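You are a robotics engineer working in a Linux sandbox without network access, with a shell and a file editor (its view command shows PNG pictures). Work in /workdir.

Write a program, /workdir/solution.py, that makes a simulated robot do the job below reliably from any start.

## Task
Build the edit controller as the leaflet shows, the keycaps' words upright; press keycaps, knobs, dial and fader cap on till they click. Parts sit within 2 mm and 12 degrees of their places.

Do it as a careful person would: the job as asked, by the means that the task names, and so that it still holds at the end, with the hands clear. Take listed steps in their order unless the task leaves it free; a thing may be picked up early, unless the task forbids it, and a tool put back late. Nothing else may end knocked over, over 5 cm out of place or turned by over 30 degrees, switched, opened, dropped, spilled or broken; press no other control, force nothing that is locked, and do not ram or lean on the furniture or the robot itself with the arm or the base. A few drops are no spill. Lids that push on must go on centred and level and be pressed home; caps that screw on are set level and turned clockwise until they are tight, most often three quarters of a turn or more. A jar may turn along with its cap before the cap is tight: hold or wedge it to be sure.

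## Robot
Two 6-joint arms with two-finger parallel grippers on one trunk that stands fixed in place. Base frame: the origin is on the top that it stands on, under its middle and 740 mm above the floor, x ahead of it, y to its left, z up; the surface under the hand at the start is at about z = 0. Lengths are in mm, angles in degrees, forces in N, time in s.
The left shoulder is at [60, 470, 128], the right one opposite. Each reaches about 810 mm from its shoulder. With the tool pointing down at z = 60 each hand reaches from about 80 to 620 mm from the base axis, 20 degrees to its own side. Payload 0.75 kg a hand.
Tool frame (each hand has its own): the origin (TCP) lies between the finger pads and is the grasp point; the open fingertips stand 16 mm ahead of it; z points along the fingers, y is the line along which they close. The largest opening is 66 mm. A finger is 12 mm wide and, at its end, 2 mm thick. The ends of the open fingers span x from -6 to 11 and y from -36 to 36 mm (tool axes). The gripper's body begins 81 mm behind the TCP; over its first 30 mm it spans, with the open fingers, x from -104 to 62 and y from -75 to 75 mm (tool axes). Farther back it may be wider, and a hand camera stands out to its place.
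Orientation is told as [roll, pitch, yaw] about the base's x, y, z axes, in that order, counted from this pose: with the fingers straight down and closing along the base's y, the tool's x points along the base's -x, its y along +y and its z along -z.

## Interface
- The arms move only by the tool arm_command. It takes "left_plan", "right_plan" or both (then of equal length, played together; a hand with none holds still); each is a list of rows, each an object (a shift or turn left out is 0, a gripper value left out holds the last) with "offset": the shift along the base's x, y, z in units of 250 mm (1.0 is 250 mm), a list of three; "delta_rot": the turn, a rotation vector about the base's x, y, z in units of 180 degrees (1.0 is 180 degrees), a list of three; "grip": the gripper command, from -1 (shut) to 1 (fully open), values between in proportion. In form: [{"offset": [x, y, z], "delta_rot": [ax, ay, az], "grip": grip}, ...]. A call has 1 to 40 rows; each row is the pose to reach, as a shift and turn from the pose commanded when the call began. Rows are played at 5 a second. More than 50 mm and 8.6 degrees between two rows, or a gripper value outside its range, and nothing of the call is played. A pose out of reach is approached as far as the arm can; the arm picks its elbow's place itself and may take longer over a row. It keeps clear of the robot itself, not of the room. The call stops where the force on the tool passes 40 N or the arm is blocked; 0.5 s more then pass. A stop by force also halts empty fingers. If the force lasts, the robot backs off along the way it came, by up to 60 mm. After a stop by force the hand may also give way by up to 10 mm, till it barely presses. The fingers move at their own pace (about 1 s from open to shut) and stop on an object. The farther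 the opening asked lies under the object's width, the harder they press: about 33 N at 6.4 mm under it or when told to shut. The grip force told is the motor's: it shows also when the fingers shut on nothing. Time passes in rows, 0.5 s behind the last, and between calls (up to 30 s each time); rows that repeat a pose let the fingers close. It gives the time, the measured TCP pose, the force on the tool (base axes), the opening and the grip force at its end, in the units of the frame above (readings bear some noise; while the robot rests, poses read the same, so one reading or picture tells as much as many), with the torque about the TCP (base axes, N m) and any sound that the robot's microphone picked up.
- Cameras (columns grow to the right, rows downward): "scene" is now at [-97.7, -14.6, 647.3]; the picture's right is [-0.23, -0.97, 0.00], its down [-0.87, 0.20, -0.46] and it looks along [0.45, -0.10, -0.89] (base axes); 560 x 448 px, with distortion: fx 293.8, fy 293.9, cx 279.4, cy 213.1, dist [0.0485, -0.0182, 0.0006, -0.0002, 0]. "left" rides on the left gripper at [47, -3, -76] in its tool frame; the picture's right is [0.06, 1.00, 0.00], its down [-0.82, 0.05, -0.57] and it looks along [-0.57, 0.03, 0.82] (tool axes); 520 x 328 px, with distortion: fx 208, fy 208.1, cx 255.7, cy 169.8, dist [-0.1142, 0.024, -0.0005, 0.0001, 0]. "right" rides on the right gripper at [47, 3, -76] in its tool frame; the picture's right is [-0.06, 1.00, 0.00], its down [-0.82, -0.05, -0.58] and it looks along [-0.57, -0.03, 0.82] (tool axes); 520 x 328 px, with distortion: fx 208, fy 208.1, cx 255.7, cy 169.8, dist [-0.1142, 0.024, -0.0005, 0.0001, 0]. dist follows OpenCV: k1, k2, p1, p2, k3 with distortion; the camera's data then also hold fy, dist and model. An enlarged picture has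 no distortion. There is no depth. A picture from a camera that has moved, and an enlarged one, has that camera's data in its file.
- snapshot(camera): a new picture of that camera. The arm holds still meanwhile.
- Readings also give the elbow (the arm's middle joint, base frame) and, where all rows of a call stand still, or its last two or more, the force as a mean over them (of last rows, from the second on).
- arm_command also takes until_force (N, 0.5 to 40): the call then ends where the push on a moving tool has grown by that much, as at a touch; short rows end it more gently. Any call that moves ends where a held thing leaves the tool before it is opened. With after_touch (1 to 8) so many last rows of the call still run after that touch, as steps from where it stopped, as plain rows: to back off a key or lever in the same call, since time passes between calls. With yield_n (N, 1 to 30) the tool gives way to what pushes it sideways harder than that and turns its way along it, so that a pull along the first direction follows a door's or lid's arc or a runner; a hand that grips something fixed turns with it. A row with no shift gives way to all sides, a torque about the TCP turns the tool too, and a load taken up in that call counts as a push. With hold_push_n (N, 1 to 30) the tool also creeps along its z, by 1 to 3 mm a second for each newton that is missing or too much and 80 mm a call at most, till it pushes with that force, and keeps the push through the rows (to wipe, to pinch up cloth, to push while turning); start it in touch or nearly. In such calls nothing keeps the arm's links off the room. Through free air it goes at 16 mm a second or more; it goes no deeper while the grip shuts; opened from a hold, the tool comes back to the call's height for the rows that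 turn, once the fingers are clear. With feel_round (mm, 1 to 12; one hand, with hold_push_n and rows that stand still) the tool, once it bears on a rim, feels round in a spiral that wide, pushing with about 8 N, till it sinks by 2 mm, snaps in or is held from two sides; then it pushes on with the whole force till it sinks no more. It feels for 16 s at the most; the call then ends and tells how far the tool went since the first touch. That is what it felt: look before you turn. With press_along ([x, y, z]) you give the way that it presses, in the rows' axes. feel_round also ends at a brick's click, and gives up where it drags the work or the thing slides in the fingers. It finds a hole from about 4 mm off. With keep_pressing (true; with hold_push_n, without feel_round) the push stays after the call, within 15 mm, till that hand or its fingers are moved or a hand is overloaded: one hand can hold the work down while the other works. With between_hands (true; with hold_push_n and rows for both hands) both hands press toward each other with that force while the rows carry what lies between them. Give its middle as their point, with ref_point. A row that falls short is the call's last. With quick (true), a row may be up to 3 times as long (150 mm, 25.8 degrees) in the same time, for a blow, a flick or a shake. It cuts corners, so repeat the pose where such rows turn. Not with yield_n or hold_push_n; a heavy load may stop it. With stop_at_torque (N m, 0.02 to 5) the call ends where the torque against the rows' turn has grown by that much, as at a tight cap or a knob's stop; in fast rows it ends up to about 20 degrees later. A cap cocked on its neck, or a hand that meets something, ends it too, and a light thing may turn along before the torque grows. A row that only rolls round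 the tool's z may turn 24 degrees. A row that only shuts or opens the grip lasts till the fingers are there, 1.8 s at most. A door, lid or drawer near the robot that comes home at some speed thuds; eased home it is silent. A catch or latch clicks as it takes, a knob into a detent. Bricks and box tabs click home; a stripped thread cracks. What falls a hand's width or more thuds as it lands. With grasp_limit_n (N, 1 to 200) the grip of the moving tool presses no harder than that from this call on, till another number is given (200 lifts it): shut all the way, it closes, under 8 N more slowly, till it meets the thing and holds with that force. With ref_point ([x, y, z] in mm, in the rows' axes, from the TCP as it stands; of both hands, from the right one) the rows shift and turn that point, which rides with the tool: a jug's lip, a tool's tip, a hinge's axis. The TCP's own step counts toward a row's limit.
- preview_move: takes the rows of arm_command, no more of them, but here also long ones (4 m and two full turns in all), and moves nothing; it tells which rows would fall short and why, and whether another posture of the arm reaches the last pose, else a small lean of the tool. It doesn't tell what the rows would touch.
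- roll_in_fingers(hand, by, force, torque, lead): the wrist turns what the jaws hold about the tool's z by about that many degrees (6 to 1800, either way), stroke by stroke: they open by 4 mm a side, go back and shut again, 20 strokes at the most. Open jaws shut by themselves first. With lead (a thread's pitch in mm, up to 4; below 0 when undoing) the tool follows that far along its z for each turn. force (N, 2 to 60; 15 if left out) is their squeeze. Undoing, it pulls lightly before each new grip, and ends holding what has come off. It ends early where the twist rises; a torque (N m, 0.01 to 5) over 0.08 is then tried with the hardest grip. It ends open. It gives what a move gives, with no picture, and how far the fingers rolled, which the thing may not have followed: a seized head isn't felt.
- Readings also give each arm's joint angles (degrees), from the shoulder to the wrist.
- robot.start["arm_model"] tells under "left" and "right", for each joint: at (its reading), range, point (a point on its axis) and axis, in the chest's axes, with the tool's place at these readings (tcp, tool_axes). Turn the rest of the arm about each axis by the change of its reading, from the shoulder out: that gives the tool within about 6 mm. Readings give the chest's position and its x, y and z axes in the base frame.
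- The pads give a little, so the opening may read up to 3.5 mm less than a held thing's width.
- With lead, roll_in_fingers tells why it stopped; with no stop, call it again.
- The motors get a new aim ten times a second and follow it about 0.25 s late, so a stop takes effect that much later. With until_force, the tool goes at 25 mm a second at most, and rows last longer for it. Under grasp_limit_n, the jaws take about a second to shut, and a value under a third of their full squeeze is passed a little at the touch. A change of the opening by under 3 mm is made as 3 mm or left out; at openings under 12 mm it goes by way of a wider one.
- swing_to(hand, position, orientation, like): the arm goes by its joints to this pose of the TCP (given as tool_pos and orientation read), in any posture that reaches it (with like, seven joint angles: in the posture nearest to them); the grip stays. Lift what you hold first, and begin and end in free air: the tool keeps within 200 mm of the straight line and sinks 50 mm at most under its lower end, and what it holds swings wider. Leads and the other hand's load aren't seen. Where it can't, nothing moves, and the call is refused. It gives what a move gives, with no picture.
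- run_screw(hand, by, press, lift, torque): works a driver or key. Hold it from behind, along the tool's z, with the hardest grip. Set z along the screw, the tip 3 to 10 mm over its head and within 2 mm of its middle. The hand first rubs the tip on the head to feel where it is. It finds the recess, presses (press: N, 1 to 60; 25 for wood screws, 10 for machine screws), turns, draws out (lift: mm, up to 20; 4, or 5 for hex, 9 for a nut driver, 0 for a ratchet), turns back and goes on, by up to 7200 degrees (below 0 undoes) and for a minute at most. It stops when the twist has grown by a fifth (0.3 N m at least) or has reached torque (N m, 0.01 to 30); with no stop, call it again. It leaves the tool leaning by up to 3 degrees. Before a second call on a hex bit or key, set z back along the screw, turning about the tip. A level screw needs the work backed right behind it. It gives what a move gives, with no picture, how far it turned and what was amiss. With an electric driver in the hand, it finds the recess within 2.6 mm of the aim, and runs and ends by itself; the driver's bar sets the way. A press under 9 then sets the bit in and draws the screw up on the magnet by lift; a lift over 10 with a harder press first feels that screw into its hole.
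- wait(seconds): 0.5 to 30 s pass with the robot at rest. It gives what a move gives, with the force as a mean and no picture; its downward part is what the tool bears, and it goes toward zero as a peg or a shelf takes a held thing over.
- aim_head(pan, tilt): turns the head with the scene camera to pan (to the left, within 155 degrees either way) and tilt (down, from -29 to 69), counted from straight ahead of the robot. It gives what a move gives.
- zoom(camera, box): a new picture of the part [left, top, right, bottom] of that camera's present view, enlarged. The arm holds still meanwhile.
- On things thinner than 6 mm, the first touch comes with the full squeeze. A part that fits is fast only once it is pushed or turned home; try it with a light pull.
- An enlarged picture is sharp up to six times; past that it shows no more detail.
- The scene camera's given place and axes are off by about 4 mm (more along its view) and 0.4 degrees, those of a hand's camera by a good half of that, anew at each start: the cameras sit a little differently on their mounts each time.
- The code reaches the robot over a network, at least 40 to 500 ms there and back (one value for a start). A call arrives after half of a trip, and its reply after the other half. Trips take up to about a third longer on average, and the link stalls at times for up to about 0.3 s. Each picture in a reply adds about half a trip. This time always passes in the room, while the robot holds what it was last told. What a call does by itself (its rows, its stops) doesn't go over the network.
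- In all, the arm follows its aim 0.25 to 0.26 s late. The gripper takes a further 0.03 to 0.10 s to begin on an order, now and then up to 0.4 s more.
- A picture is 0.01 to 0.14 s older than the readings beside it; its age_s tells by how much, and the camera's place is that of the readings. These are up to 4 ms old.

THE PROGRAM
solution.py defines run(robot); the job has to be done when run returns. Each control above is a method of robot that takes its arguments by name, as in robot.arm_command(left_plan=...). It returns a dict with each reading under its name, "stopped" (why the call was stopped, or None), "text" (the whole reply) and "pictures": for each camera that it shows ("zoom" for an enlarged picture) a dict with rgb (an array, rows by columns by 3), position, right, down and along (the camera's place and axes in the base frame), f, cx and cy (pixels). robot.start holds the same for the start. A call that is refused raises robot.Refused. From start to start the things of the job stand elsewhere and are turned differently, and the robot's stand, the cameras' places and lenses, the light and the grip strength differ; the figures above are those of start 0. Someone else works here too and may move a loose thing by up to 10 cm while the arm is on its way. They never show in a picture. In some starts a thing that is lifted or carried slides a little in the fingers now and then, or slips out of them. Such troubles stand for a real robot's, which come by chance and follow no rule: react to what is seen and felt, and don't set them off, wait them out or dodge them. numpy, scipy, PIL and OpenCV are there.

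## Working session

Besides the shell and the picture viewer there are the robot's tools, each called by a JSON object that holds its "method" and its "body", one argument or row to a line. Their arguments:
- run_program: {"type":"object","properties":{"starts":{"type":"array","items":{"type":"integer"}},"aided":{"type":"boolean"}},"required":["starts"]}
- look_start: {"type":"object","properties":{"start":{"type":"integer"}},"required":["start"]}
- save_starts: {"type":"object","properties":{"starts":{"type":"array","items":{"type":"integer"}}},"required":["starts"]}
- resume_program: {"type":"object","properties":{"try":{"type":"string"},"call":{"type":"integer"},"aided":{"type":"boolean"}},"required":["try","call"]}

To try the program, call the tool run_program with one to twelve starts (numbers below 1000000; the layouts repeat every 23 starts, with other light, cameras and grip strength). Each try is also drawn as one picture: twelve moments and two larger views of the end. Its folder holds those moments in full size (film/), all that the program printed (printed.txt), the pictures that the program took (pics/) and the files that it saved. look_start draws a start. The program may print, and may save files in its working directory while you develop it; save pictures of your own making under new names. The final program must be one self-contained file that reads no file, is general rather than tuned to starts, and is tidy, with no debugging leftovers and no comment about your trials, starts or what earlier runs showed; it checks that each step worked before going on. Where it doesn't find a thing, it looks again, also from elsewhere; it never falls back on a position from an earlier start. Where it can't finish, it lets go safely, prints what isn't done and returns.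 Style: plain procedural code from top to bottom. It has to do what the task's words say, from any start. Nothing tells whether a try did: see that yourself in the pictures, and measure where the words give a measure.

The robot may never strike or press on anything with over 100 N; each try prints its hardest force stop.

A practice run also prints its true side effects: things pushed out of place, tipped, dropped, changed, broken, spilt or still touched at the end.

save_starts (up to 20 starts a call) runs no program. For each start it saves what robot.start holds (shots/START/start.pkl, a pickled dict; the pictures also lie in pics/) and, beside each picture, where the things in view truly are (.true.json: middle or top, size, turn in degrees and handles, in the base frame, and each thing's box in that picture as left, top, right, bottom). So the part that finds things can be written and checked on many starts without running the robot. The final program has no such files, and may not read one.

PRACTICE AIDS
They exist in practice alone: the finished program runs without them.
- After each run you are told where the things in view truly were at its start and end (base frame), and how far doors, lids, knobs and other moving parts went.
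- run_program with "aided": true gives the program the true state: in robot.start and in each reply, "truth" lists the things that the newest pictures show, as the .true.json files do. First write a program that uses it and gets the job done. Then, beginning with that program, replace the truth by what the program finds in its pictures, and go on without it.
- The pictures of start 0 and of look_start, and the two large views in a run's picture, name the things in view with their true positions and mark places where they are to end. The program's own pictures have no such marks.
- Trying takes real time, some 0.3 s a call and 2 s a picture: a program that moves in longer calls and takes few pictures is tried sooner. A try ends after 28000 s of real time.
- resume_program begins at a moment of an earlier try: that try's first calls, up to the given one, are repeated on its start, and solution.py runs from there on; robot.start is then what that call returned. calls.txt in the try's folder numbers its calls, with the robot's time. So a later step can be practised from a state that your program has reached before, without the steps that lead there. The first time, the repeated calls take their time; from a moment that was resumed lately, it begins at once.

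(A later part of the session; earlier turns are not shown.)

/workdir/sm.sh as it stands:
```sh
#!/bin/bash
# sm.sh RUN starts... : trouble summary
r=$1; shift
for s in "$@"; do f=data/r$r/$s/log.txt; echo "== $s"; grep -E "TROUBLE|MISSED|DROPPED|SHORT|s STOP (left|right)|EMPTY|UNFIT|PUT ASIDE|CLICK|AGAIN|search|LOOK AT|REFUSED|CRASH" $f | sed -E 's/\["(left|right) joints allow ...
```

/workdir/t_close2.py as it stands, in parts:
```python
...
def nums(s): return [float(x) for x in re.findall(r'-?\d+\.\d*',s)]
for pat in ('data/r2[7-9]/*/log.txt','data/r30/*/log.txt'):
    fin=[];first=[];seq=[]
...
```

{"method": "run_program", "body": {
  "starts": [2033,2038,2039,2041,2042,2043,2044,2045,2050,2051,2061,2065]
}}

```text
start 2033: the program ran to its end; ended at 923 s after 582 calls; force stops 0; side effects: none; picture: runs/031_start2033/film.png
truly, at the start (base frame, mm): controller case middle [228.0, -61.0, 37.0], turned 46.0 degrees; key switch middle [215.0, 135.0, 28.0], turned -83.0 degrees; key switch middle [212.0, 174.0, 28.0], turned 52.0 degrees; key switch middle [237.0, 232.0, 28.0], turned -165.0 degrees; key switch middle [149.0, 223.0, 9.0], turned -101.0 degrees; key switch middle [252.0, 124.0, 28.0], turned 84.0 degrees; key switch middle [273.0, 255.0, 28.0], turned -80.0 degrees; shuttle ring middle [350.0, -250.0, 21.0], turned -90.0 degrees; keycap middle [273.0, -295.0, 22.0], turned -99.0 degrees; keycap middle [215.0, -235.0, 22.0], turned -78.0 degrees; keycap middle [296.0, -348.0, 22.0], turned -3.0 degrees; keycap middle [226.0, -351.0, 22.0], turned -55.0 degrees; keycap middle [273.0, -235.0, 22.0], turned -82.0 degrees; keycap middle [215.0, -295.0, 22.0], turned -94.0 degrees; jog dial middle [350.0, -369.0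, 25.0], turned 111.0 degrees; encoder knob middle [310.0, 126.0, 24.0], turned 15.0 degrees
truly, at the end (base frame, mm): controller case middle [227.0, -62.0, 37.0], turned 46.0 degrees; key switch middle [165.0, -90.0, 47.0], turned 46.0 degrees; key switch middle [189.0, -64.0, 47.0], turned 46.0 degrees; key switch middle [177.0, -153.0, 47.0], turned -44.0 degrees; shuttle ring middle [301.0, -16.0, 48.0], turned -71.0 degrees; keycap middle [140.0, -117.0, 61.0], turned 46.0 degrees; keycap middle [165.0, -90.0, 61.0], turned 46.0 degrees; keycap middle [189.0, -64.0, 61.0], turned 46.0 degrees; keycap middle [177.0, -153.0, 61.0], turned 46.0 degrees; keycap middle [202.0, -126.0, 61.0], turned 46.0 degrees; keycap middle [227.0, -101.0, 61.0], turned 46.0 degrees; jog dial middle [302.0, -16.0, 58.0], turned 126.0 degrees; encoder knob middle [240.0, 15.0, 53.0], turned 1.0 degrees; encoder knob middle [270.0, 47.0, 53.0], turned 37.0 degrees; fader cap middle [234.0, -43.0, 52.0], turned 46.0 degrees; edit controller leaflet middle [541.0, -407.0, 133.0], turned -100.0 degrees
All parts are mounted.
569 921s END 17

start 2038: the program ran to its end; ended at 1995 s after 1087 calls; force stops 0; side effects: none; picture: runs/031_start2038/film.png
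truly, at the start (base frame, mm): controller case middle [179.0, -58.0, 32.0], turned -93.0 degrees; key switch middle [150.0, 133.0, 9.0], turned 93.0 degrees; key switch middle [218.0, 176.0, 28.0], turned -29.0 degrees; key switch middle [245.0, 257.0, 28.0], turned -77.0 degrees; key switch middle [342.0, -111.0, 28.0], turned -75.0 degrees; key switch middle [262.0, 200.0, 28.0], turned 138.0 degrees; key switch middle [302.0, 245.0, 28.0], turned -153.0 degrees; shuttle ring middle [350.0, -250.0, 21.0], turned -90.0 degrees; keycap middle [332.0, -162.0, 22.0], turned -164.0 degrees; keycap middle [306.0, -47.0, 22.0], turned 104.0 degrees; keycap middle [217.0, -241.0, 22.0], turned 94.0 degrees; keycap middle [280.0, -300.0, 22.0], turned -136.0 degrees; keycap middle [273.0, -235.0, 22.0], turned -82.0 degrees; keycap middle [192.0, -327.0, 22.0], turned -13.0 degrees; jog dial middle [342.0, -340.0, 25.0], turned -90.0 degrees; encoder knob middle [318.0, 112.0, 24.0], turned 139.0 degrees
truly, at the end (base frame, mm): controller case middle [171.0, -60.0, 31.0], turned -91.0 degrees; key switch middle [145.0, 5.0, 37.0], turned 179.0 degrees; key switch middle [146.0, 41.0, 37.0], turned -91.0 degrees; key switch middle [196.0, -32.0, 45.0], turned -1.0 degrees; key switch middle [196.0, 4.0, 45.0], turned 89.0 degrees; key switch middle [197.0, 40.0, 45.0], turned 179.0 degrees; shuttle ring middle [146.0, -145.0, 38.0], turned -60.0 degrees; keycap middle [195.0, 40.0, 59.0], turned -91.0 degrees; keycap middle [194.0, 4.0, 59.0], turned -91.0 degrees; keycap middle [193.0, -32.0, 59.0], turned -91.0 degrees; keycap middle [144.0, 41.0, 51.0], turned -91.0 degrees; keycap middle [143.0, 5.0, 51.0], turned -91.0 degrees; keycap middle [142.0, -31.0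, 51.0], turned -91.0 degrees; jog dial middle [144.0, -144.0, 48.0], turned -60.0 degrees; encoder knob middle [210.0, -169.0, 53.0], turned 172.0 degrees; encoder knob middle [211.0, -125.0, 53.0], turned 86.0 degrees
All parts are mounted.
1074 1987s END 17

start 2039: the program ran to its end; ended at 1111 s after 629 calls; force stops 0; side effects: none; picture: runs/031_start2039/film.png
truly, at the start (base frame, mm): controller case middle [219.0, -65.0, 35.0], turned -150.0 degrees; key switch middle [121.0, 89.0, 9.0], turned -153.0 degrees; key switch middle [147.0, 186.0, 9.0], turned -60.0 degrees; key switch middle [242.0, 261.0, 28.0], turned 55.0 degrees; key switch middle [226.0, 175.0, 28.0], turned 170.0 degrees; key switch middle [234.0, 101.0, 28.0], turned 29.0 degrees; key switch middle [350.0, 91.0, 28.0], turned -102.0 degrees; shuttle ring middle [350.0, -250.0, 21.0], turned -90.0 degrees; keycap middle [273.0, -295.0, 22.0], turned -99.0 degrees; keycap middle [199.0, -218.0, 22.0], turned 108.0 degrees; keycap middle [235.0, -349.0, 22.0], turned 45.0 degrees; keycap middle [173.0, -376.0, 12.0], turned -73.0 degrees; keycap middle [273.0, -235.0, 22.0], turned -82.0 degrees; keycap middle [215.0, -295.0, 22.0], turned -94.0 degrees; jog dial middle [342.0, -340.0, 25.0], turned -90.0 degrees; encoder knob middle [343.0, 254.0, 24.0], turned 104.0 degrees
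truly, at the end (base frame, mm): controller case middle [217.0, -68.0, 34.0], turned -149.0 degrees; key switch middle [289.0, 6.0, 48.0], turned 31.0 degrees; key switch middle [253.0, -76.0, 46.0], turned 31.0 degrees; shuttle ring middle [132.0, -93.0, 43.0], turned -54.0 degrees; keycap middle [315.0, -39.0, 63.0], turned -149.0 degrees; keycap middle [284.0, -57.0, 61.0], turned -149.0 degrees; keycap middle [253.0, -76.0, 60.0], turned -149.0 degrees; keycap middle [288.0, 6.0, 62.0], turned -149.0 degrees; keycap middle [257.0, -13.0, 61.0], turned -145.0 degrees; keycap middle [226.0, -31.0, 59.0], turned -149.0 degrees; jog dial middle [132.0, -92.0, 53.0], turned -62.0 degrees; encoder knob middle [146.0, -161.0, 48.0], turned 78.0 degrees; encoder knob middle [184.0, -138.0, 49.0], turned 63.0 degrees; fader cap middle [205.0, -84.0, 50.0], turned 31.0 degrees; edit controller leaflet middle [589.0, -368.0, 133.0], turned -98.0 degrees
All parts are mounted.
616 1108s END 17

start 2041: the program ran to its end; ended at 892 s after 579 calls; force stops 0; side effects: none; picture: runs/031_start2041/film.png
truly, at the start (base frame, mm): controller case middle [244.0, -32.0, 37.0], turned 147.0 degrees; key switch middle [219.0, 158.0, 28.0], turned -109.0 degrees; key switch middle [156.0, 196.0, 9.0], turned 79.0 degrees; key switch middle [216.0, 216.0, 28.0], turned 91.0 degrees; key switch middle [273.0, 135.0, 28.0], turned -75.0 degrees; key switch middle [273.0, 195.0, 28.0], turned -96.0 degrees; key switch middle [234.0, 258.0, 28.0], turned -164.0 degrees; shuttle ring middle [350.0, -250.0, 21.0], turned -90.0 degrees; keycap middle [275.0, -274.0, 22.0], turned 84.0 degrees; keycap middle [196.0, -244.0, 22.0], turned -110.0 degrees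; keycap middle [285.0, -360.0, 22.0], turned -165.0 degrees; keycap middle [241.0, -332.0, 22.0], turned 149.0 degrees; keycap middle [332.0, -190.0, 22.0], turned -55.0 degrees; keycap middle [214.0, -195.0, 22.0], turned -118.0 degrees; jog dial middle [349.0, -312.0, 25.0], turned 87.0 degrees; encoder knob middle [324.0, 129.0, 24.0], turned 85.0 degrees
truly, at the end (base frame, mm): controller case middle [242.0, -33.0, 37.0], turned 147.0 degrees; key switch middle [251.0, -71.0, 47.0], turned 147.0 degrees; key switch middle [281.0, -90.0, 47.0], turned 57.0 degrees; key switch middle [309.0, -47.0, 49.0], turned 57.0 degrees; key switch middle [339.0, -67.0, 50.0], turned 147.0 degrees; key switch middle [311.0, -110.0, 48.0], turned 147.0 degrees; shuttle ring middle [183.0, 31.0, 47.0], turned -63.0 degrees; keycap middle [310.0, -110.0, 62.0], turned 147.0 degrees; keycap middle [280.0, -91.0, 62.0], turned 146.0 degrees; keycap middle [250.0, -71.0, 61.0], turned 147.0 degrees; keycap middle [339.0, -67.0, 64.0], turned 147.0 degrees; keycap middle [309.0, -47.0, 64.0], turned 147.0 degrees; keycap middle [279.0, -28.0, 63.0], turned 147.0 degrees; jog dial middle [183.0, 32.0, 57.0], turned 118.0 degrees; encoder knob middle [127.0, -11.0, 49.0], turned 83.0 degrees; encoder knob middle [164.0, -35.0, 50.0], turned -161.0 degrees
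All parts are mounted.
566 890s END 17

start 2042: the program ran to its end; ended at 1039 s after 602 calls; force stops 0; side effects: none; picture: runs/031_start2042/film.png
truly, at the start (base frame, mm): controller case middle [200.0, -57.0, 34.0], turned -132.0 degrees; key switch middle [225.0, 159.0, 28.0], turned -98.0 degrees; key switch middle [226.0, 127.0, 28.0], turned 95.0 degrees; key switch middle [166.0, 121.0, 9.0], turned -112.0 degrees; key switch middle [273.0, 135.0, 28.0], turned -75.0 degrees; key switch middle [324.0, 143.0, 28.0], turned -66.0 degrees; key switch middle [286.0, 247.0, 28.0], turned -96.0 degrees; shuttle ring middle [350.0, -250.0, 21.0], turned -90.0 degrees; keycap middle [273.0, -295.0, 22.0], turned -99.0 degrees; keycap middle [215.0, -235.0, 22.0], turned -78.0 degrees; keycap middle [273.0, -355.0, 22.0], turned -85.0 degrees; keycap middle [169.0, -353.0, 12.0], turned -100.0 degrees; keycap middle [273.0, -235.0, 22.0], turned -82.0 degrees; keycap middle [215.0, -295.0, 22.0], turned -94.0 degrees; jog dial middle [345.0, -366.0, 25.0], turned 135.0 degrees; encoder knob middle [199.0, 198.0, 24.0], turned 131.0 degrees
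truly, at the end (base frame, mm): controller case middle [197.0, -57.0, 34.0], turned -132.0 degrees; key switch middle [281.0, 0.0, 53.0], turned -42.0 degrees; key switch middle [257.0, -27.0, 51.0], turned -42.0 degrees; key switch middle [242.0, 35.0, 49.0], turned -132.0 degrees; shuttle ring middle [123.0, -107.0, 39.0], turned -67.0 degrees; keycap middle [280.0, 0.0, 67.0], turned -132.0 degrees; keycap middle [256.0, -27.0, 65.0], turned -131.0 degrees; keycap middle [232.0, -53.0, 62.0], turned -131.0 degrees; keycap middle [241.0, 35.0, 63.0], turned -131.0 degrees; keycap middle [217.0, 8.0, 61.0], turned -132.0 degrees; keycap middle [193.0, -19.0, 59.0], turned -132.0 degrees; jog dial middle [122.0, -106.0, 49.0], turned 178.0 degrees; encoder knob middle [186.0, -134.0, 49.0], turned 114.0 degrees; encoder knob middle [157.0, -167.0, 47.0], turned -100.0 degrees; fader cap middle [190.0, -76.0, 49.0], turned 48.0 degrees; edit controller leaflet middle [562.0, -397.0, 133.0], turned -82.0 degrees
All parts are mounted.
589 1033s END 17

start 2043: the program ran to its end; ended at 1145 s after 654 calls; force stops 0; side effects: none; picture: runs/031_start2043/film.png
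truly, at the start (base frame, mm): controller case middle [237.0, -41.0, 37.0], turned 137.0 degrees; key switch middle [153.0, 197.0, 9.0], turned 69.0 degrees; key switch middle [232.0, 122.0, 28.0], turned -141.0 degrees; key switch middle [220.0, 267.0, 28.0], turned 126.0 degrees; key switch middle [272.0, 151.0, 28.0], turned -6.0 degrees; key switch middle [273.0, 195.0, 28.0], turned -96.0 degrees; key switch middle [291.0, 255.0, 28.0], turned 22.0 degrees; shuttle ring middle [350.0, -250.0, 21.0], turned -90.0 degrees; keycap middle [273.0, -295.0, 22.0], turned -99.0 degrees; keycap middle [215.0, -235.0, 22.0], turned -78.0 degrees; keycap middle [273.0, -355.0, 22.0], turned -85.0 degrees; keycap middle [196.0, -355.0, 22.0], turned 63.0 degrees; keycap middle [273.0, -235.0, 22.0], turned -82.0 degrees; keycap middle [215.0, -295.0, 22.0], turned -94.0 degrees; jog dial middle [342.0, -340.0, 25.0], turned -90.0 degrees; encoder knob middle [236.0, 192.0, 24.0], turned 31.0 degrees
truly, at the end (base frame, mm): controller case middle [235.0, -43.0, 37.0], turned 137.0 degrees; key switch middle [264.0, -105.0, 47.0], turned 137.0 degrees; key switch middle [291.0, -130.0, 47.0], turned 47.0 degrees; key switch middle [326.0, -92.0, 47.0], turned -43.0 degrees; key switch middle [299.0, -67.0, 47.0], turned 137.0 degrees; key switch middle [238.0, -81.0, 47.0], turned 137.0 degrees; shuttle ring middle [187.0, 31.0, 48.0], turned -66.0 degrees; keycap middle [291.0, -130.0, 61.0], turned 137.0 degrees; keycap middle [264.0, -105.0, 61.0], turned 137.0 degrees; keycap middle [238.0, -81.0, 61.0], turned 137.0 degrees; keycap middle [326.0, -92.0, 61.0], turned 137.0 degrees; keycap middle [299.0, -67.0, 61.0], turned 137.0 degrees; keycap middle [273.0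, -43.0, 61.0], turned 137.0 degrees; jog dial middle [187.0, 31.0, 58.0], turned -77.0 degrees; encoder knob middle [158.0, -32.0, 53.0], turned 19.0 degrees; encoder knob middle [126.0, -2.0, 53.0], turned -135.0 degrees
All parts are mounted.
641 1141s END 17

start 2044: the program ran to its end; ended at 1060 s after 621 calls; force stops 0; side effects: none; picture: runs/031_start2044/film.png
truly, at the start (base frame, mm): controller case middle [228.0, -56.0, 37.0], turned 138.0 degrees; key switch middle [245.0, 115.0, 28.0], turned 18.0 degrees; key switch middle [262.0, 243.0, 28.0], turned -23.0 degrees; key switch middle [212.0, 104.0, 28.0], turned 87.0 degrees; key switch middle [141.0, 147.0, 9.0], turned -116.0 degrees; key switch middle [235.0, 170.0, 28.0], turned -76.0 degrees; key switch middle [274.0, 153.0, 28.0], turned -71.0 degrees; shuttle ring middle [350.0, -250.0, 21.0], turned -90.0 degrees; keycap middle [273.0, -295.0, 22.0], turned -99.0 degrees; keycap middle [195.0, -231.0, 22.0], turned 48.0 degrees; keycap middle [273.0, -355.0, 22.0], turned -85.0 degrees; keycap middle [197.0, -351.0, 22.0], turned 72.0 degrees; keycap middle [290.0, -227.0, 22.0], turned 120.0 degrees; keycap middle [215.0, -295.0, 22.0], turned -94.0 degrees; jog dial middle [346.0, -361.0, 25.0], turned 174.0 degrees; encoder knob middle [321.0, 158.0, 24.0], turned -28.0 degrees
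truly, at the end (base frame, mm): controller case middle [225.0, -58.0, 37.0], turned 138.0 degrees; key switch middle [289.0, -82.0, 50.0], turned -42.0 degrees; key switch middle [227.0, -96.0, 46.0], turned -132.0 degrees; key switch middle [315.0, -106.0, 51.0], turned -42.0 degrees; key switch middle [254.0, -120.0, 48.0], turned -132.0 degrees; key switch middle [280.0, -145.0, 49.0], turned -132.0 degrees; shuttle ring middle [177.0, 15.0, 47.0], turned 20.0 degrees; keycap middle [279.0, -145.0, 63.0], turned 138.0 degrees; keycap middle [253.0, -121.0, 62.0], turned 137.0 degrees; keycap middle [226.0, -96.0, 61.0], turned 137.0 degrees; keycap middle [314.0, -107.0, 65.0], turned 137.0 degrees; keycap middle [288.0, -82.0, 64.0], turned 137.0 degrees; keycap middle [261.0, -58.0, 63.0], turned 137.0 degrees; jog dial middle [176.0, 15.0, 57.0], turned -170.0 degrees; encoder knob middle [115.0, -18.0, 47.0], turned -79.0 degrees; encoder knob middle [147.0, -47.0, 49.0], turned 40.0 degrees
All parts are mounted.
608 1055s END 17

start 2045: the program ran to its end; ended at 896 s after 528 calls; force stops 0; side effects: none; picture: runs/031_start2045/film.png
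truly, at the start (base frame, mm): controller case middle [266.0, 19.0, 35.0], turned -179.0 degrees; key switch middle [175.0, 239.0, 13.0], turned 163.0 degrees; key switch middle [212.0, 170.0, 28.0], turned 95.0 degrees; key switch middle [215.0, 255.0, 28.0], turned -86.0 degrees; key switch middle [273.0, 135.0, 28.0], turned -75.0 degrees; key switch middle [341.0, 158.0, 28.0], turned -104.0 degrees; key switch middle [286.0, 173.0, 28.0], turned 161.0 degrees; shuttle ring middle [350.0, -250.0, 21.0], turned -90.0 degrees; keycap middle [242.0, -299.0, 22.0], turned 19.0 degrees; keycap middle [172.0, -221.0, 12.0], turned -2.0 degrees; keycap middle [340.0, -134.0, 22.0], turned -87.0 degrees; keycap middle [165.0, -157.0, 12.0], turned -78.0 degrees; keycap middle [246.0, -81.0, 22.0], turned -58.0 degrees; keycap middle [267.0, -209.0, 22.0], turned 147.0 degrees; jog dial middle [338.0, -358.0, 25.0], turned -14.0 degrees; encoder knob middle [316.0, -177.0, 24.0], turned 82.0 degrees
truly, at the end (base frame, mm): controller case middle [265.0, 20.0, 35.0], turned -180.0 degrees; key switch middle [364.0, -6.0, 47.0], turned 0.0 degrees; key switch middle [328.0, -6.0, 46.0], turned -90.0 degrees; key switch middle [328.0, 47.0, 46.0], turned -90.0 degrees; key switch middle [292.0, -6.0, 46.0], turned 90.0 degrees; shuttle ring middle [179.0, 41.0, 45.0], turned -57.0 degrees; keycap middle [364.0, -6.0, 61.0], turned -180.0 degrees; keycap middle [328.0, -6.0, 60.0], turned -180.0 degrees; keycap middle [292.0, -6.0, 60.0], turned -180.0 degrees; keycap middle [364.0, 47.0, 61.0], turned 180.0 degrees; keycap middle [328.0, 47.0, 60.0], turned -180.0 degrees; keycap middle [292.0, 46.0, 60.0], turned -180.0 degrees; jog dial middle [179.0, 42.0,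 55.0], turned 46.0 degrees; encoder knob middle [201.0, -24.0, 50.0], turned 116.0 degrees; encoder knob middle [157.0, -24.0, 49.0], turned -110.0 degrees; fader cap middle [246.0, 12.0, 50.0], turned -180.0 degrees
All parts are mounted.
515 891s END 17

start 2050: the program ran to its end; ended at 1039 s after 659 calls; force stops 0; side effects: none; picture: runs/031_start2050/film.png
truly, at the start (base frame, mm): controller case middle [232.0, -69.0, 37.0], turned 97.0 degrees; key switch middle [265.0, 240.0, 28.0], turned 152.0 degrees; key switch middle [290.0, 109.0, 28.0], turned 0.0 degrees; key switch middle [148.0, 126.0, 9.0], turned 78.0 degrees; key switch middle [344.0, 212.0, 28.0], turned 80.0 degrees; key switch middle [191.0, 208.0, 28.0], turned -73.0 degrees; key switch middle [264.0, 148.0, 28.0], turned 140.0 degrees; shuttle ring middle [350.0, -250.0, 21.0], turned -90.0 degrees; keycap middle [273.0, -295.0, 22.0], turned -99.0 degrees; keycap middle [170.0, -270.0, 12.0], turned -152.0 degrees; keycap middle [259.0, -359.0, 22.0], turned 106.0 degrees; keycap middle [215.0, -355.0, 22.0], turned -104.0 degrees; keycap middle [273.0, -235.0, 22.0], turned -82.0 degrees; keycap middle [198.0, -308.0, 22.0], turned -159.0 degrees; jog dial middle [342.0, -340.0, 25.0], turned -90.0 degrees; encoder knob middle [329.0, 114.0, 24.0], turned 178.0 degrees
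truly, at the end (base frame, mm): controller case middle [232.0, -69.0, 37.0], turned 97.0 degrees; key switch middle [213.0, -136.0, 47.0], turned -83.0 degrees; key switch middle [269.0, -165.0, 47.0], turned -173.0 degrees; key switch middle [209.0, -100.0, 47.0], turned -83.0 degrees; key switch middle [217.0, -171.0, 47.0], turned -83.0 degrees; shuttle ring middle [243.0, 17.0, 48.0], turned -54.0 degrees; keycap middle [217.0, -171.0, 61.0], turned 98.0 degrees; keycap middle [213.0, -136.0, 61.0], turned 97.0 degrees; keycap middle [209.0, -100.0, 61.0], turned 97.0 degrees; keycap middle [269.0, -165.0, 61.0], turned 97.0 degrees; keycap middle [265.0, -130.0, 61.0], turned 97.0 degrees; keycap middle [261.0, -94.0, 61.0], turned 97.0 degrees; jog dial middle [243.0, 18.0, 58.0], turned -54.0 degrees; encoder knob middle [180.0, -11.0, 53.0], turned 153.0 degrees; encoder knob middle [175.0, 33.0, 53.0], turned 144.0 degrees; fader cap middle [222.0, -52.0, 52.0], turned -83.0 degrees
All parts are mounted.
646 1036s END 17

start 2051: the program ran to its end; ended at 1026 s after 578 calls; force stops 0; side effects: none; picture: runs/031_start2051/film.png
truly, at the start (base frame, mm): controller case middle [219.0, -38.0, 37.0], turned 126.0 degrees; key switch middle [228.0, 156.0, 28.0], turned -46.0 degrees; key switch middle [219.0, 220.0, 28.0], turned -128.0 degrees; key switch middle [215.0, 255.0, 28.0], turned -86.0 degrees; key switch middle [273.0, 135.0, 28.0], turned -75.0 degrees; key switch middle [131.0, 154.0, 9.0], turned 21.0 degrees; key switch middle [283.0, 227.0, 28.0], turned -134.0 degrees; shuttle ring middle [350.0, -250.0, 21.0], turned -90.0 degrees; keycap middle [243.0, -312.0, 22.0], turned 27.0 degrees; keycap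 middle [231.0, -219.0, 22.0], turned 168.0 degrees; keycap middle [273.0, -355.0, 22.0], turned -85.0 degrees; keycap middle [215.0, -355.0, 22.0], turned -104.0 degrees; keycap middle [273.0, -235.0, 22.0], turned -82.0 degrees; keycap middle [202.0, -263.0, 22.0], turned -140.0 degrees; jog dial middle [320.0, -350.0, 25.0], turned -171.0 degrees; encoder knob middle [282.0, 185.0, 24.0], turned -59.0 degrees
truly, at the end (base frame, mm): controller case middle [218.0, -39.0, 37.0], turned 126.0 degrees; key switch middle [255.0, -135.0, 47.0], turned -144.0 degrees; key switch middle [297.0, -105.0, 47.0], turned 126.0 degrees; key switch middle [234.0, -106.0, 47.0], turned -144.0 degrees; key switch middle [276.0, -75.0, 47.0], turned 126.0 degrees; shuttle ring middle [186.0, 43.0, 48.0], turned -24.0 degrees; keycap middle [255.0, -135.0, 61.0], turned 126.0 degrees; keycap middle [234.0, -106.0, 61.0], turned 126.0 degrees; keycap middle [214.0, -77.0, 61.0], turned 126.0 degrees; keycap middle [297.0, -105.0, 61.0], turned 125.0 degrees; keycap middle [276.0, -75.0, 61.0], turned 126.0 degrees; keycap middle [255.0, -46.0, 61.0], turned 126.0 degrees; jog dial middle [187.0, 43.0, 58.0], turned -108.0 degrees; encoder knob middle [145.0, -12.0, 53.0], turned -77.0 degrees; encoder knob middle [120.0, 24.0, 53.0], turned -119.0 degrees; fader cap middle [201.0, -29.0, 52.0], turned -54.0 degrees
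All parts are mounted.
565 1021s END 17

start 2061: the program ran to its end; ended at 1035 s after 656 calls; force stops 0; side effects: none; picture: runs/031_start2061/film.png
truly, at the start (base frame, mm): controller case middle [179.0, -58.0, 32.0], turned -93.0 degrees; key switch middle [150.0, 133.0, 9.0], turned 93.0 degrees; key switch middle [218.0, 176.0, 28.0], turned -29.0 degrees; key switch middle [245.0, 257.0, 28.0], turned -77.0 degrees; key switch middle [342.0, -111.0, 28.0], turned -75.0 degrees; key switch middle [262.0, 200.0, 28.0], turned 138.0 degrees; key switch middle [302.0, 245.0, 28.0], turned -153.0 degrees; shuttle ring middle [350.0, -250.0, 21.0], turned -90.0 degrees; keycap middle [332.0, -162.0, 22.0], turned -164.0 degrees; keycap middle [306.0, -47.0, 22.0], turned 104.0 degrees; keycap middle [217.0, -241.0, 22.0], turned 94.0 degrees; keycap middle [280.0, -300.0, 22.0], turned -136.0 degrees; keycap middle [273.0, -235.0, 22.0], turned -82.0 degrees; keycap middle [192.0, -327.0, 22.0], turned -13.0 degrees; jog dial middle [342.0, -340.0, 25.0], turned -90.0 degrees; encoder knob middle [318.0, 112.0, 24.0], turned 139.0 degrees
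truly, at the end (base frame, mm): controller case middle [173.0, -59.0, 31.0], turned -92.0 degrees; key switch middle [147.0, 6.0, 38.0], turned -92.0 degrees; key switch middle [148.0, 42.0, 38.0], turned -92.0 degrees; key switch middle [198.0, -32.0, 46.0], turned -92.0 degrees; key switch middle [199.0, 4.0, 46.0], turned 88.0 degrees; key switch middle [200.0, 40.0, 46.0], turned 178.0 degrees; shuttle ring middle [147.0, -144.0, 39.0], turned -57.0 degrees; keycap middle [197.0, 40.0, 60.0], turned -92.0 degrees; keycap middle [196.0, 4.0, 60.0], turned -92.0 degrees; keycap middle [195.0, -32.0, 59.0], turned -92.0 degrees; keycap middle [146.0, 42.0, 52.0], turned -92.0 degrees; keycap middle [145.0, 6.0, 52.0], turned -92.0 degrees; keycap middle [144.0, -30.0, 51.0], turned -92.0 degrees; jog dial middle [145.0, -143.0, 49.0], turned -63.0 degrees; encoder knob middle [211.0, -168.0, 53.0], turned 140.0 degrees; encoder knob middle [212.0, -124.0, 53.0], turned 92.0 degrees
All parts are mounted.
643 1032s END 17

start 2065: the program ran to its end; ended at 1217 s after 612 calls; force stops 0; side effects: none; picture: runs/031_start2065/film.png
truly, at the start (base frame, mm): controller case middle [200.0, -57.0, 34.0], turned -132.0 degrees; key switch middle [225.0, 159.0, 28.0], turned -98.0 degrees; key switch middle [226.0, 127.0, 28.0], turned 95.0 degrees; key switch middle [166.0, 120.0, 9.0], turned -112.0 degrees; key switch middle [273.0, 135.0, 28.0], turned -75.0 degrees; key switch middle [324.0, 143.0, 28.0], turned -67.0 degrees; key switch middle [286.0, 247.0, 28.0], turned -96.0 degrees; shuttle ring middle [350.0, -250.0, 21.0], turned -90.0 degrees; keycap middle [273.0, -295.0, 22.0], turned -99.0 degrees; keycap middle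 [215.0, -235.0, 22.0], turned -78.0 degrees; keycap middle [273.0, -355.0, 22.0], turned -85.0 degrees; keycap middle [169.0, -353.0, 12.0], turned -100.0 degrees; keycap middle [273.0, -235.0, 22.0], turned -82.0 degrees; keycap middle [215.0, -295.0, 22.0], turned -94.0 degrees; jog dial middle [345.0, -366.0, 25.0], turned 135.0 degrees; encoder knob middle [199.0, 198.0, 24.0], turned 131.0 degrees
truly, at the end (base frame, mm): controller case middle [195.0, -57.0, 34.0], turned -132.0 degrees; key switch middle [279.0, 0.0, 53.0], turned -42.0 degrees; key switch middle [255.0, -27.0, 51.0], turned -42.0 degrees; key switch middle [231.0, -54.0, 48.0], turned -132.0 degrees; shuttle ring middle [121.0, -106.0, 38.0], turned -68.0 degrees; keycap middle [278.0, 0.0, 67.0], turned -132.0 degrees; keycap middle [254.0, -27.0, 65.0], turned -132.0 degrees; keycap middle [230.0, -54.0, 62.0], turned -132.0 degrees; keycap middle [239.0, 35.0, 63.0], turned -132.0 degrees; keycap middle [215.0, 8.0, 61.0], turned -132.0 degrees; keycap middle [191.0, -19.0, 58.0], turned -132.0 degrees; jog dial middle [120.0, -106.0, 48.0], turned 177.0 degrees; encoder knob middle [184.0, -134.0, 49.0], turned 89.0 degrees; encoder knob middle [154.0, -167.0, 46.0], turned -132.0 degrees; fader cap middle [187.0, -76.0, 49.0], turned 48.0 degrees; edit controller leaflet middle [562.0, -397.0, 133.0], turned -82.0 degrees
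All parts are mounted.
599 1207s END 17
```

```bash
cd /workdir; mkdir -p data/r31; S="2033 2038 2039 2041 2042 2043 2044 2045 2050 2051 2061 2065"; for s in $S; do cp -r runs/031_start$s data/r31/$s; done; ./sm.sh 31 $S; sed -i "s#('data/r2\[7-9\]/\*/log.txt','data/r30/\*/log.txt')#('data/r31/*/log.txt',)#" t_close2.py; python3 t_close2.py 2>/dev/null
```

```text
== 2033
288 480s PRESS AGAIN IN keycap [-3.2 -3.9]; tries: 001000001200000001010120 | hold 0.55 0.57 0.57 | case 0.70 0.71 0.71 | see 0.65 0.72 0.72 | after 0.69 0.69 | cal 7 8 | clicks 10
== 2038
111 207s MISSED ;414 790s TROUBLE True;497 917s PUT ASIDE STOP keycap 18;579 1058s TROUBLE True;664 1192s PUT ASIDE STOP keycap 18;745 1359s TROUBLE True;760 1365s PUT ASIDE STOP keycap 18; tries: 0100010100101010012345678910111213012345678910111201234567891011121301234567891011121301234567891011121301012340101201010101 | hold 0.58 0.58 0.59 | case 0.63 0.66 0.68 | see 0.00 0.61 0.63 | after 0.68 0.73 | cal 8 8 | clicks 10
== 2039
88 144s MISSED ;160 286s MISSED ;538 990s PRESS AGAIN knob [4.5 3.1];604 1089s PRESS AGAIN jog dial [3.6 6.2]; tries: 010000000001200010010101 | hold 0.55 0.56 0.58 | case 0.72 0.73 0.74 | see 0.02 0.53 0.68 | after 0.58 0.60 | cal 7 8 | clicks 10
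== 2041
210 323s MISSED ;481 764s AGAIN [-0.5 0.4 7.7] [-0.2 -2.1 2.7] 2.67; tries: 00000010000001010000 | hold 0.59 0.60 0.66 | case 0.70 0.72 0.77 | see 0.06 0.70 0.71 | after 0.71 0.72 | cal 8 7 | clicks 10
== 2042
221 389s PRESS AGAIN IN keycap [4.2 -4.9];520 921s PRESS AGAIN knob [0.9 -2.5]; tries: 00010101000101000101201010101 | hold 0.56 0.57 0.57 | case 0.76 0.76 0.76 | see 0.64 0.66 0.67 | after 0.71 0.71 | cal 8 8 | clicks 10
== 2043
177 298s TROUBLE False; tries: 0001000001000100000012301 | hold 0.44 0.49 0.56 | case 0.70 0.71 0.71 | see 0.51 0.51 0.63 | after 0.46 0.47 | cal 8 8 | clicks 10
== 2044
487 856s PRESS AGAIN knob [2.9 0.3];531 927s PRESS AGAIN knob [3.5 -0.5]; tries: 000010000100000001012012 | hold 0.53 0.54 0.55 | case 0.70 0.74 0.74 | see 0.70 0.71 0.73 | after 0.61 0.65 | cal 7 8 | clicks 10
== 2045
 tries: 010100000000001001012001 | hold 0.55 0.57 0.60 | case 0.73 0.73 0.76 | see 0.60 0.71 0.71 | after 0.65 0.70 | cal 8 8 | clicks 10
== 2050
242 389s MISSED ; tries: 010101010100101010010120100010 | hold 0.57 0.57 0.62 | case 0.77 0.78 0.78 | see 0.02 0.69 0.70 | after 0.71 0.71 | cal 7 8 | clicks 10
== 2051
503 908s PRESS AGAIN knob [0.5 -6.4]; tries: 010010000101010000100010 | hold 0.54 0.58 0.58 | case 0.63 0.68 0.70 | see 0.69 0.70 0.72 | after 0.69 0.70 | cal 8 8 | clicks 10
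== 2061
323 528s PRESS AGAIN OUT keycap [-0.6 -6.4];390 632s PRESS AGAIN STOP keycap [-0.3 -4.9];429 692s PRESS AGAIN PLAY keycap [-0.2 -5.4];502 812s PRESS AGAIN knob [-1.6 -5.1];563 909s PRESS AGAIN knob [-1.8 -1.1];631 1012s PRESS AGAIN jog dial [-2.2 -4. ]; tries: 010010101001010123450101010101010101 | hold 0.52 0.54 0.57 | case 0.72 0.74 0.76 | see 0.67 0.67 0.67 | after 0.62 0.69 | cal 8 8 | clicks 10
== 2065
108 207s STOP left stopped in row 10 (left hand): the held thing left the tool; the commanded pose is now the measured o;108 207s SHORT left [0.3 -0.3 -2.6 -1.2 2.5 0.5] [-74. 42.9 50.8 4.6 82.3 -33. ] ['stopped in row 10 (left hand): the he;108 207s DROPPED switch [230.7 -50.1 105.7];108 207s TROUBLE False;240 496s PRESS AGAIN IN keycap [4.9 -1.6];250 518s MISSED ;287 588s PRESS AGAIN MARK keycap [5.4 -0.8];318 653s PRESS AGAIN OUT keycap [4.8 0.1]; tries: 00000000001000120000 | hold 0.56 0.59 0.63 | case 0.72 0.73 0.74 | see 0.04 0.67 0.69 | after 0.61 0.69 | cal 8 8 | clicks 10
data/r31/*/log.txt 272 mean [ 0.13 -0.06  0.39] sd [0.71 0.79 0.57] pct [1.2 1.8 2.  2.1 2.5] 0
first radial,tang,z mean [-0.25 -0.05 -0.47] [0.71 1.06 0.64]
0 80 [-0.3 -0.1 -0.4] [0.7 1.  0.6]
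300 122 [-0.2  0.  -0.5] [0.7 1.  0.7]
400 33 [-0.4 -0.2 -0.6] [0.5 1.  0.5]
480 33 [-0.2 -0.3 -0.4] [0.6 1.4 0.6]
560 4 [ 0.1  1.1 -0.4] [0.5 1.4 0.7]
tilt -90 2 [ 0.6 -0.4 -0.4] [1.  0.2 0.8]
tilt -20 0 [nan nan nan] [nan nan nan]
tilt -5 247 [-0.2 -0.1 -0.5] [0.7 1.  0.6]
tilt 5 3 [-0.6 -0.1 -0.1] [0.6 0.2 0.8]
tilt 20 14 [-0.6  0.  -0. ] [0.7 2.1 1. ]
tilt 40 6 [-0.2  1.1  0.2] [1.4 1.4 0.5]
[  0 234  33   5]
([[2.3, 0.8, -0.5]], '2043', '489', 30.0, np.float64(335.1081765639269))
```

```bash
cd /workdir; grep -E "set on|case|TROUBLE|PUT|MOVE|hold|after|still" data/r31/2038/log.txt | awk '$1>=325 && $1<=415' | sed -E 's/-0\. /0 /g; s/0\. /0 /g; s/ +/ /g' | cut -c1-130; echo ......; grep -E "set on|TROUBLE|PUT|MOVE|after|still" data/r31/2038/log.txt | awk '$1>415 && $1<=860' | sed -E 's/-0\. /0 /g; s/0\. /0 /g; s/ +/ /g; s/set on STOP keycap//' | cut -c1-100
```

```text
326 638s case 0.82 [0.2 0 0.4 0 -0.1 0 ]
326 638s set on BACK keycap 0 [0.8 -0.6 1.4] [1. -0.6 1.7 0 0.9 -0.1] [-0.3 0 9. ]
331 646s case 0.87 [0.1 -0.1 0 0 -0.1 0 ]
332 646s after BACK keycap 0.95 [0.6 -0.4 2. 0.1 0.2 -0.2]
339 662s MOVE STOP keycap right 0.20 [275.9 -228.1 36.1] -0.00 40.00 None
346 675s hold STOP keycap 0.77 [-3. -0.9 -2.3 0 -2.2 0 ]
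347 675s case 0.84 [-0.2 -0.1 0.1 0 0.1 0 ]
349 681s case 0.83 [0 0.1 0 0 0.1 0.1]
349 681s set on STOP keycap 0 [0.9 -1.7 6.5] [1. -1.7 6.7 0 0.9 0.1] [-0.5 1.9 8.4]
351 684s hold STOP keycap 0.78 [0 0 -0.1 0 1.7 0 ]
352 684s case 0.85 [0.1 0.1 -0.3 0 0.1 0.1]
354 690s case 0.83 [0 -0.2 0.5 0 -0.1 -0.1]
354 690s set on STOP keycap 1 [-1.6 0.3 6.9] [-1.6 0.2 7.2 -0.3 1.3 0 ] [-0.4 4. 7.7]
356 692s hold STOP keycap 0.87 [0 0 0.1 0 -2.1 0 ]
357 692s case 0.85 [0.1 -0.1 -0.1 0 -0.1 0 ]
359 698s case 0.82 [0.1 0 0.2 0 0 0 ]
359 698s set on STOP keycap 2 [0.2 -0.8 7.1] [0.2 -0.7 7.3 -0.1 1.2 0 ] [-1.9 0.9 8.2]
361 700s hold STOP keycap 0.91 [0 0 -0.1 0 1.2 0 ]
362 700s case 0.85 [-0.1 -0.1 0.4 0 0.3 0.1]
364 706s case 0.83 [0.1 0 -0.2 0 -0.3 -0.1]
364 706s set on STOP keycap 3 [1.4 0.1 7.5] [1.4 0.2 7. -0.2 0.9 0 ] [-1.3 -3.2 7. ]
366 708s hold STOP keycap 0.79 [0 0 0.1 0 -2.1 0 ]
367 708s case 0.87 [0.2 0.1 -0.4 0 -0.2 0 ]
369 714s case 0.82 [0 -0.1 0.2 0 -0.1 -0.1]
369 714s set on STOP keycap 4 [-3. 1. 7.5] [-3. 0.9 7.6 0.1 1.5 -0.1] [-0.3 4. 7.9]
371 717s hold STOP keycap 0.64 [-0.1 -0.7 0.3 0 -0.6 0 ]
372 717s case 0.86 [-0.1 -0.2 0.1 0 0 0 ]
374 722s case 0.81 [0.1 0.1 0.1 0 0 0 ]
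374 722s set on STOP keycap 5 [1.1 -0.9 8.3] [1.1 -0.8 8.4 -0.2 1.4 0 ] [-1.2 2.4 8.6]
376 725s hold STOP keycap 0.74 [0.2 0.7 -0.6 0 1.8 0 ]
377 725s case 0.85 [0 0 0.2 0 -0.1 0 ]
379 731s case 0.80 [0.1 -0.1 0 -0.1 0.1 0.1]
379 731s set on STOP keycap 6 [-1.8 1.5 8.8] [-1.7 1.4 8.9 0.1 1.6 -0.1] [-0.8 2.9 10.1]
381 733s hold STOP keycap 0.89 [0 0 0.1 0 1.6 0 ]
382 733s case 0.83 [0.1 -0.1 -0.2 -0.1 0 0 ]
384 739s case 0.81 [-0.1 0.1 0.3 0 0.1 0 ]
384 739s set on STOP keycap 7 [-0.8 -2.7 8.9] [-0.9 -2.5 9.2 -0.1 1.4 -0.1] [-1.2 1.3 9.2]
386 742s hold STOP keycap 0.64 [-0.1 -0.7 0.1 0 -0.3 0 ]
387 742s case 0.85 [0.1 0.3 0.2 0 0.2 0.1]
389 748s case 0.81 [-0.1 -0.1 0.1 0 -0.1 -0.1]
389 748s set on STOP keycap 8 [1.8 1.7 8.8] [1.6 1.7 8.8 0.1 1.3 0 ] [-1.5 3.1 10.4]
391 750s hold STOP keycap 0.64 [0.1 0 0 0 -1.2 0 ]
392 750s case 0.86 [0.2 -0.1 -0.4 0 0.1 0 ]
394 756s case 0.82 [-0.1 -0.1 0.4 0 -0.2 -0.1]
394 756s set on STOP keycap 9 [-0.7 1.3 8.6] [-0.9 1.3 8.8 -0.1 1.3 -0.1] [-0.1 1.5 9.8]
396 758s hold STOP keycap 0.74 [-0.2 0.1 0.2 0 0.2 0 ]
397 758s case 0.82 [-0.2 0.2 0 0 -0.2 0 ]
399 764s case 0.80 [0.1 -0.3 0.4 0 0 0 ]
399 764s set on STOP keycap 10 [0.1 -0.8 8.4] [0.1 -1. 8.8 -0.2 1.5 -0.2] [-1.6 3.2 9.2]
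401 768s hold STOP keycap 0.69 [-0.7 0.1 1.7 0 -2.3 0 ]
402 768s case 0.84 [0.3 -0.4 0.2 0 0.1 0 ]
404 774s case 0.82 [-0.3 0 0 0 0.1 0 ]
404 774s set on STOP keycap 11 [3.3 0.8 6.9] [3. 0.8 7. -0.2 0.9 0 ] [-0.4 1.8 7.9]
406 776s hold STOP keycap 0.66 [1. 0.5 -2.8 0 2.7 0 ]
407 776s case 0.86 [0.1 0 0.2 0 -0.1 0 ]
409 782s case 0.81 [-0.3 0.1 0 -0.1 -0.1 0 ]
409 782s set on STOP keycap 12 [-3.3 -1. 9.5] [-3.7 -0.8 9.5 -0.2 1.5 -0.1] [-1.6 2. 9.8]
411 784s hold STOP keycap 0.77 [-0.2 0 0.7 0 1.1 0 ]
412 784s case 0.86 [-0.4 0.1 -0.2 0 0.1 0.1]
414 790s case 0.83 [0.3 -0.1 0.1 0 -0.1 0 ]
414 790s set on STOP keycap 13 [0.5 -0.8 8.8] [0.8 -0.8 8.8 -0.1 1.4 0 ] [-1. 1.3 10 ]
414 790s TROUBLE True
......
429 796s still switch 0.54
429 796s still switch 0.76
434 817s  0 [0.6 -1.2 8.9] [0.5 -1.3 9.1 -0.2 1.1 -0.1] [-1.6 2.4 10.1]
439 825s  1 [-1.5 -1.8 8.5] [-1.4 -2. 8.5 -0.1 1.3 0.1] [-1.2 4.5 10.7]
447 835s  2 [-1.7 0.4 9. ] [-1.8 0.7 9.1 -0.2 1.6 0.1] [-0.9 4.2 9.1]
452 844s  3 [0.2 1.3 8.7] [0.1 1.3 8.8 -0.1 1.4 -0.1] [-0.9 3.5 9.9]
457 852s  4 [0.7 -0.2 8.8] [0.6 -0.2 8.9 -0.2 1.2 0 ] [-1.2 0.5 7.7]
462 860s  5 [0.4 -0.5 8.6] [0.7 -0.7 8.8 0 1.4 0 ] [-1.8 2.9 10.8]
467 868s  6 [-0.4 0.9 8.7] [-0.4 0.9 8.7 -0.2 1.5 -0.1] [-0.9 1.9 10.3]
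472 876s  7 [-0.3 -0.4 8.9] [-0.6 -0.2 9.2 -0.2 1.3 -0.2] [-2. 0.2 8.8]
477 884s  8 [0.7 0 8.7] [1.1 0.1 8.8 -0.1 1.4 0 ] [-0.3 1.8 10.4]
482 892s  9 [1.1 0.5 6.9] [1.1 0.6 7. -0.1 0.8 0 ] [-1. -0.1 8.9]
487 901s  10 [0.2 -1.8 7.1] [0.3 -1.7 7. 0 1. 0.1] [-0.2 2.7 9.5]
492 909s  11 [-0.2 1.9 7.2] [0 2.1 7.2 0.1 1.3 -0.1] [0.2 5.4 10 ]
497 917s  12 [-1.4 -0.5 6.1] [-1.8 -0.7 6.5 -0.2 1.1 -0.1] [-1.5 4.5 10.2]
497 917s PUT ASIDE STOP keycap 18
504 932s MOVE STOP keycap right 0.15 [253.9 -257.6 37.5] 0.00 40.00 None
514 950s  0 [-1.4 -1.4 8.5] [-1.4 -1.4 8.6 0 1.5 -0.1] [-1.1 4. 10.8]
519 958s  1 [1.2 -0.1 8.9] [1.2 0 9. 0 1.2 0 ] [-0.9 3.3 9.1]
524 966s  2 [-0.6 -0.2 8.7] [-0.6 -0.3 8.8 0 1.4 0 ] [-1.4 2.2 10.2]
529 974s  3 [0.1 0.1 8.8] [0.6 0 9. -0.2 1.4 -0.1] [-0.7 2.9 9.3]
534 983s  4 [-0.8 0.3 9.1] [-0.7 0.3 9.1 0 1.3 0 ] [-0.8 0.3 10.2]
539 991s  5 [0.3 -0.6 8.7] [0.2 -0.5 8.5 -0.2 1.4 -0.1] [-0.7 5.2 10.7]
544 999s  6 [1.1 1.8 8.9] [1.2 1.6 8.8 -0.1 1.3 -0.2] [-0.4 1.4 10.2]
549 1007s  7 [-1.8 -1.8 8.9] [-1.7 -1.8 9.2 -0.1 1.6 0 ] [-1.9 6.4 10.7]
554 1015s  8 [2.5 0.7 9.7] [2.6 0.8 9.5 -0.2 1.2 -0.2] [-0.7 -0.1 9.5]
559 1023s  9 [-3. 1.1 8.8] [-2.8 1. 9.1 -0.2 1.6 -0.1] [-0.6 1.4 9.8]
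564 1032s  10 [1.3 -1.7 8.8] [1.3 -1.8 9. 0.2 1.5 0 ] [-0.1 3.9 10.6]
569 1042s  11 [-1.1 2. 10.2] [-1.1 1.5 10.6 -0.2 1.9 -0.2] [-0.5 2.2 10.1]
574 1050s  12 [0 -1.9 9. ] [-0.1 -1.9 8.9 0 1.2 0 ] [-1. 2.2 8.6]
579 1058s  13 [2.9 -1.6 8.1] [3. -1.4 8.2 -0.2 1.2 -0.1] [-1.6 0.2 8.7]
579 1058s TROUBLE True
594 1064s still switch 0.53
594 1064s still switch 0.78
599 1085s  0 [-0.3 -1.9 8.7] [-0.4 -1.7 8.9 -0.2 1.3 -0.1] [-0.4 1.6 8.8]
604 1093s  1 [-0.9 1. 9.4] [-0.8 0.8 9.4 0.1 1.4 -0.2] [-0.7 1.8 10.7]
609 1101s  2 [-0.1 -0.6 9.2] [-0.2 -0.6 9.4 -0.1 1.4 0 ] [-1.1 1.4 8.6]
614 1109s  3 [0 -0.3 9.1] [-0.2 -0.2 9.2 0 1.4 0.1] [-1.7 3.3 9.4]
619 1117s  4 [-1.3 -0.1 9.1] [-0.8 -0.1 9.1 -0.1 1.4 -0.1] [-1.6 4.2 11. ]
624 1125s  5 [1.1 -0.5 8.9] [1.2 -0.6 8.9 -0.2 1.5 -0.2] [-1. 1.5 8.5]
629 1133s  6 [1.1 2.5 9.2] [1.1 2.2 9.3 0 1.1 -0.2] [-1.2 -0.1 11. ]
634 1141s  7 [-1.4 -1.5 9.6] [-1.6 -1.6 9.8 -0.1 1.5 -0.2] [-1.1 2.4 10.3]
639 1151s  8 [1.7 -0.2 9. ] [1.7 -0.3 9.2 -0.2 1.1 -0.1] [-0.5 0 8.9]
644 1160s  9 [-1.6 -0.3 9. ] [-1.9 -0.2 9.1 -0.1 1.3 -0.1] [-1.6 2. 9.7]
649 1168s  10 [-0.7 -0.5 9. ] [-0.6 -0.4 9.1 0.1 1.5 -0.1] [-0.6 5.3 10.8]
654 1176s  11 [1.5 1.9 9. ] [1.5 2. 8.9 -0.2 1.4 -0.3] [-0.7 3.5 10.1]
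659 1184s  12 [-2.1 0.1 8.7] [-2.1 0.2 8.7 -0.1 1.4 -0.3] [-0.3 4.1 10.5]
664 1192s  13 [4.8 -0.9 8.6] [5. -0.9 8.5 -0.1 0.8 -0.2] [-0.2 0.7 10.6]
664 1192s PUT ASIDE STOP keycap 18
670 1206s MOVE STOP keycap right 0.15 [254.5 -256.5 37.6] 0.00 40.00 None
680 1224s  0 [2.3 -1.2 7. ] [2.3 -1.2 7.1 0 0.7 -0.1] [-1.4 -2.6 8.7]
685 1232s  1 [-3.4 -0.7 7.5] [-3.3 -0.8 7.4 -0.3 1.5 -0.3] [-1. 3.4 8.8]
690 1240s  2 [1.5 -1. 7.9] [1.4 -0.8 7.8 -0.2 0.7 -0.1] [-0.9 -3.9 9. ]
695 1248s  3 [0.6 0.1 7.2] [0.6 0.2 7. -0.2 0.9 -0.1] [-0.6 1. 13. ]
700 1257s  4 [-2.5 0.9 7.1] [-2.3 0.9 7.2 -0.3 1.3 -0.2] [-1.1 2.7 12. ]
705 1269s  5 [1.6 -1.1 6.6] [1.2 -1. 6.7 -0.3 0.8 -0.3] [-2. 3.5 10.5]
710 1281s  6 [0.9 1.1 4.9] [0.9 1. 4.8 -0.2 0.6 -0.1] [-0.9 2.1 6. ]
715 1291s  7 [-1.1 -0.9 6.3] [-0.9 -1. 6.4 -0.2 0.8 -0.2] [-1.1 0.7 8.5]
720 1303s  8 [0.6 1. 7.5] [0.1 1. 7.5 -0.2 1. -0.1] [-0.9 2.9 10 ]
725 1316s  9 [-1. 0.4 6.8] [-1.5 0.2 6.5 -0.1 1. -0.1] [-0.7 1.7 9.4]
730 1328s  10 [0.9 -3.2 6.6] [0.7 -3. 6.8 -0.3 0.9 0.1] [-1.7 -0.2 9.1]
735 1341s  11 [1. 2.5 6.8] [0.5 2.6 7.1 -0.2 0.8 0 ] [-0.8 -0.9 8.5]
740 1351s  12 [-2. -0.1 6.7] [-2.3 -0.1 6.8 -0.3 1. -0.2] [-1.8 3.2 10.1]
745 1359s  13 [2.4 -1. 6.7] [2.4 -1.1 6.8 0 0.8 -0.1] [-0.7 -1.5 8.5]
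745 1359s TROUBLE True
760 1365s still switch 0.26
760 1365s still switch 0.77
760 1365s PUT ASIDE STOP keycap 18
770 1424s MOVE switch left 3.28 [134.8 -7.7 55.7] 0.00 34.00 [112.7 157.8 9. ]
781 1446s MOVE switch left 6.60 [117. 131.8 22.1] 30.00 34.00 [115. 160 0.]
794 1476s MOVE switch left 1.03 [123.5 156.1 28.9] 0.00 34.00 None
805 1498s set on switch 0 [2.3 1.6 8.2] [2.4 1.4 8.1 0.2 -0.9 -0.3] [-1.7 2.8 7.1]
811 1508s set on switch 1 [-0.3 -0.1 2.8] [-0.5 0.1 3. 0.4 -0.8 -0.3] [0.2 -2.4 1.7]
817 1516s after switch 0.76 [0.4 -0.6 0.2 -2.8 -1.4 -1.1]
817 1516s MOVE STOP keycap right 0.15 [311.9 -152.4 38.2] -0.00 40.00 None
829 1541s  0 [1.5 -2. 6.6] [1.7 -2.1 6.8 -0.3 0.7 -0.1] [-0.5 -2.3 7.6]
834 1549s  1 [-1.1 -0.7 7. ] [-1.3 -0.6 7.3 -0.3 1.2 -0.2] [0.3 3.1 7.8]
839 1558s  2 [-2.4 0.2 7.4] [-2.3 0.2 7.4 -0.2 1.6 -0.2] [-0.1 5. 7. ]
844 1566s  3 [1.8 0.9 6.9] [1.5 0.9 7. -0.3 1. -0.3] [-0.6 3.2 10.9]
850 1576s  4 [1.2 -0.5 1.9] [1.1 -0.8 2. -0.1 0.6 -0.1] [-0.1 4.7 7.1]
856 1583s after STOP keycap 0.94 [0.5 -0.2 1.9 0.1 -0.1 0.1]
```

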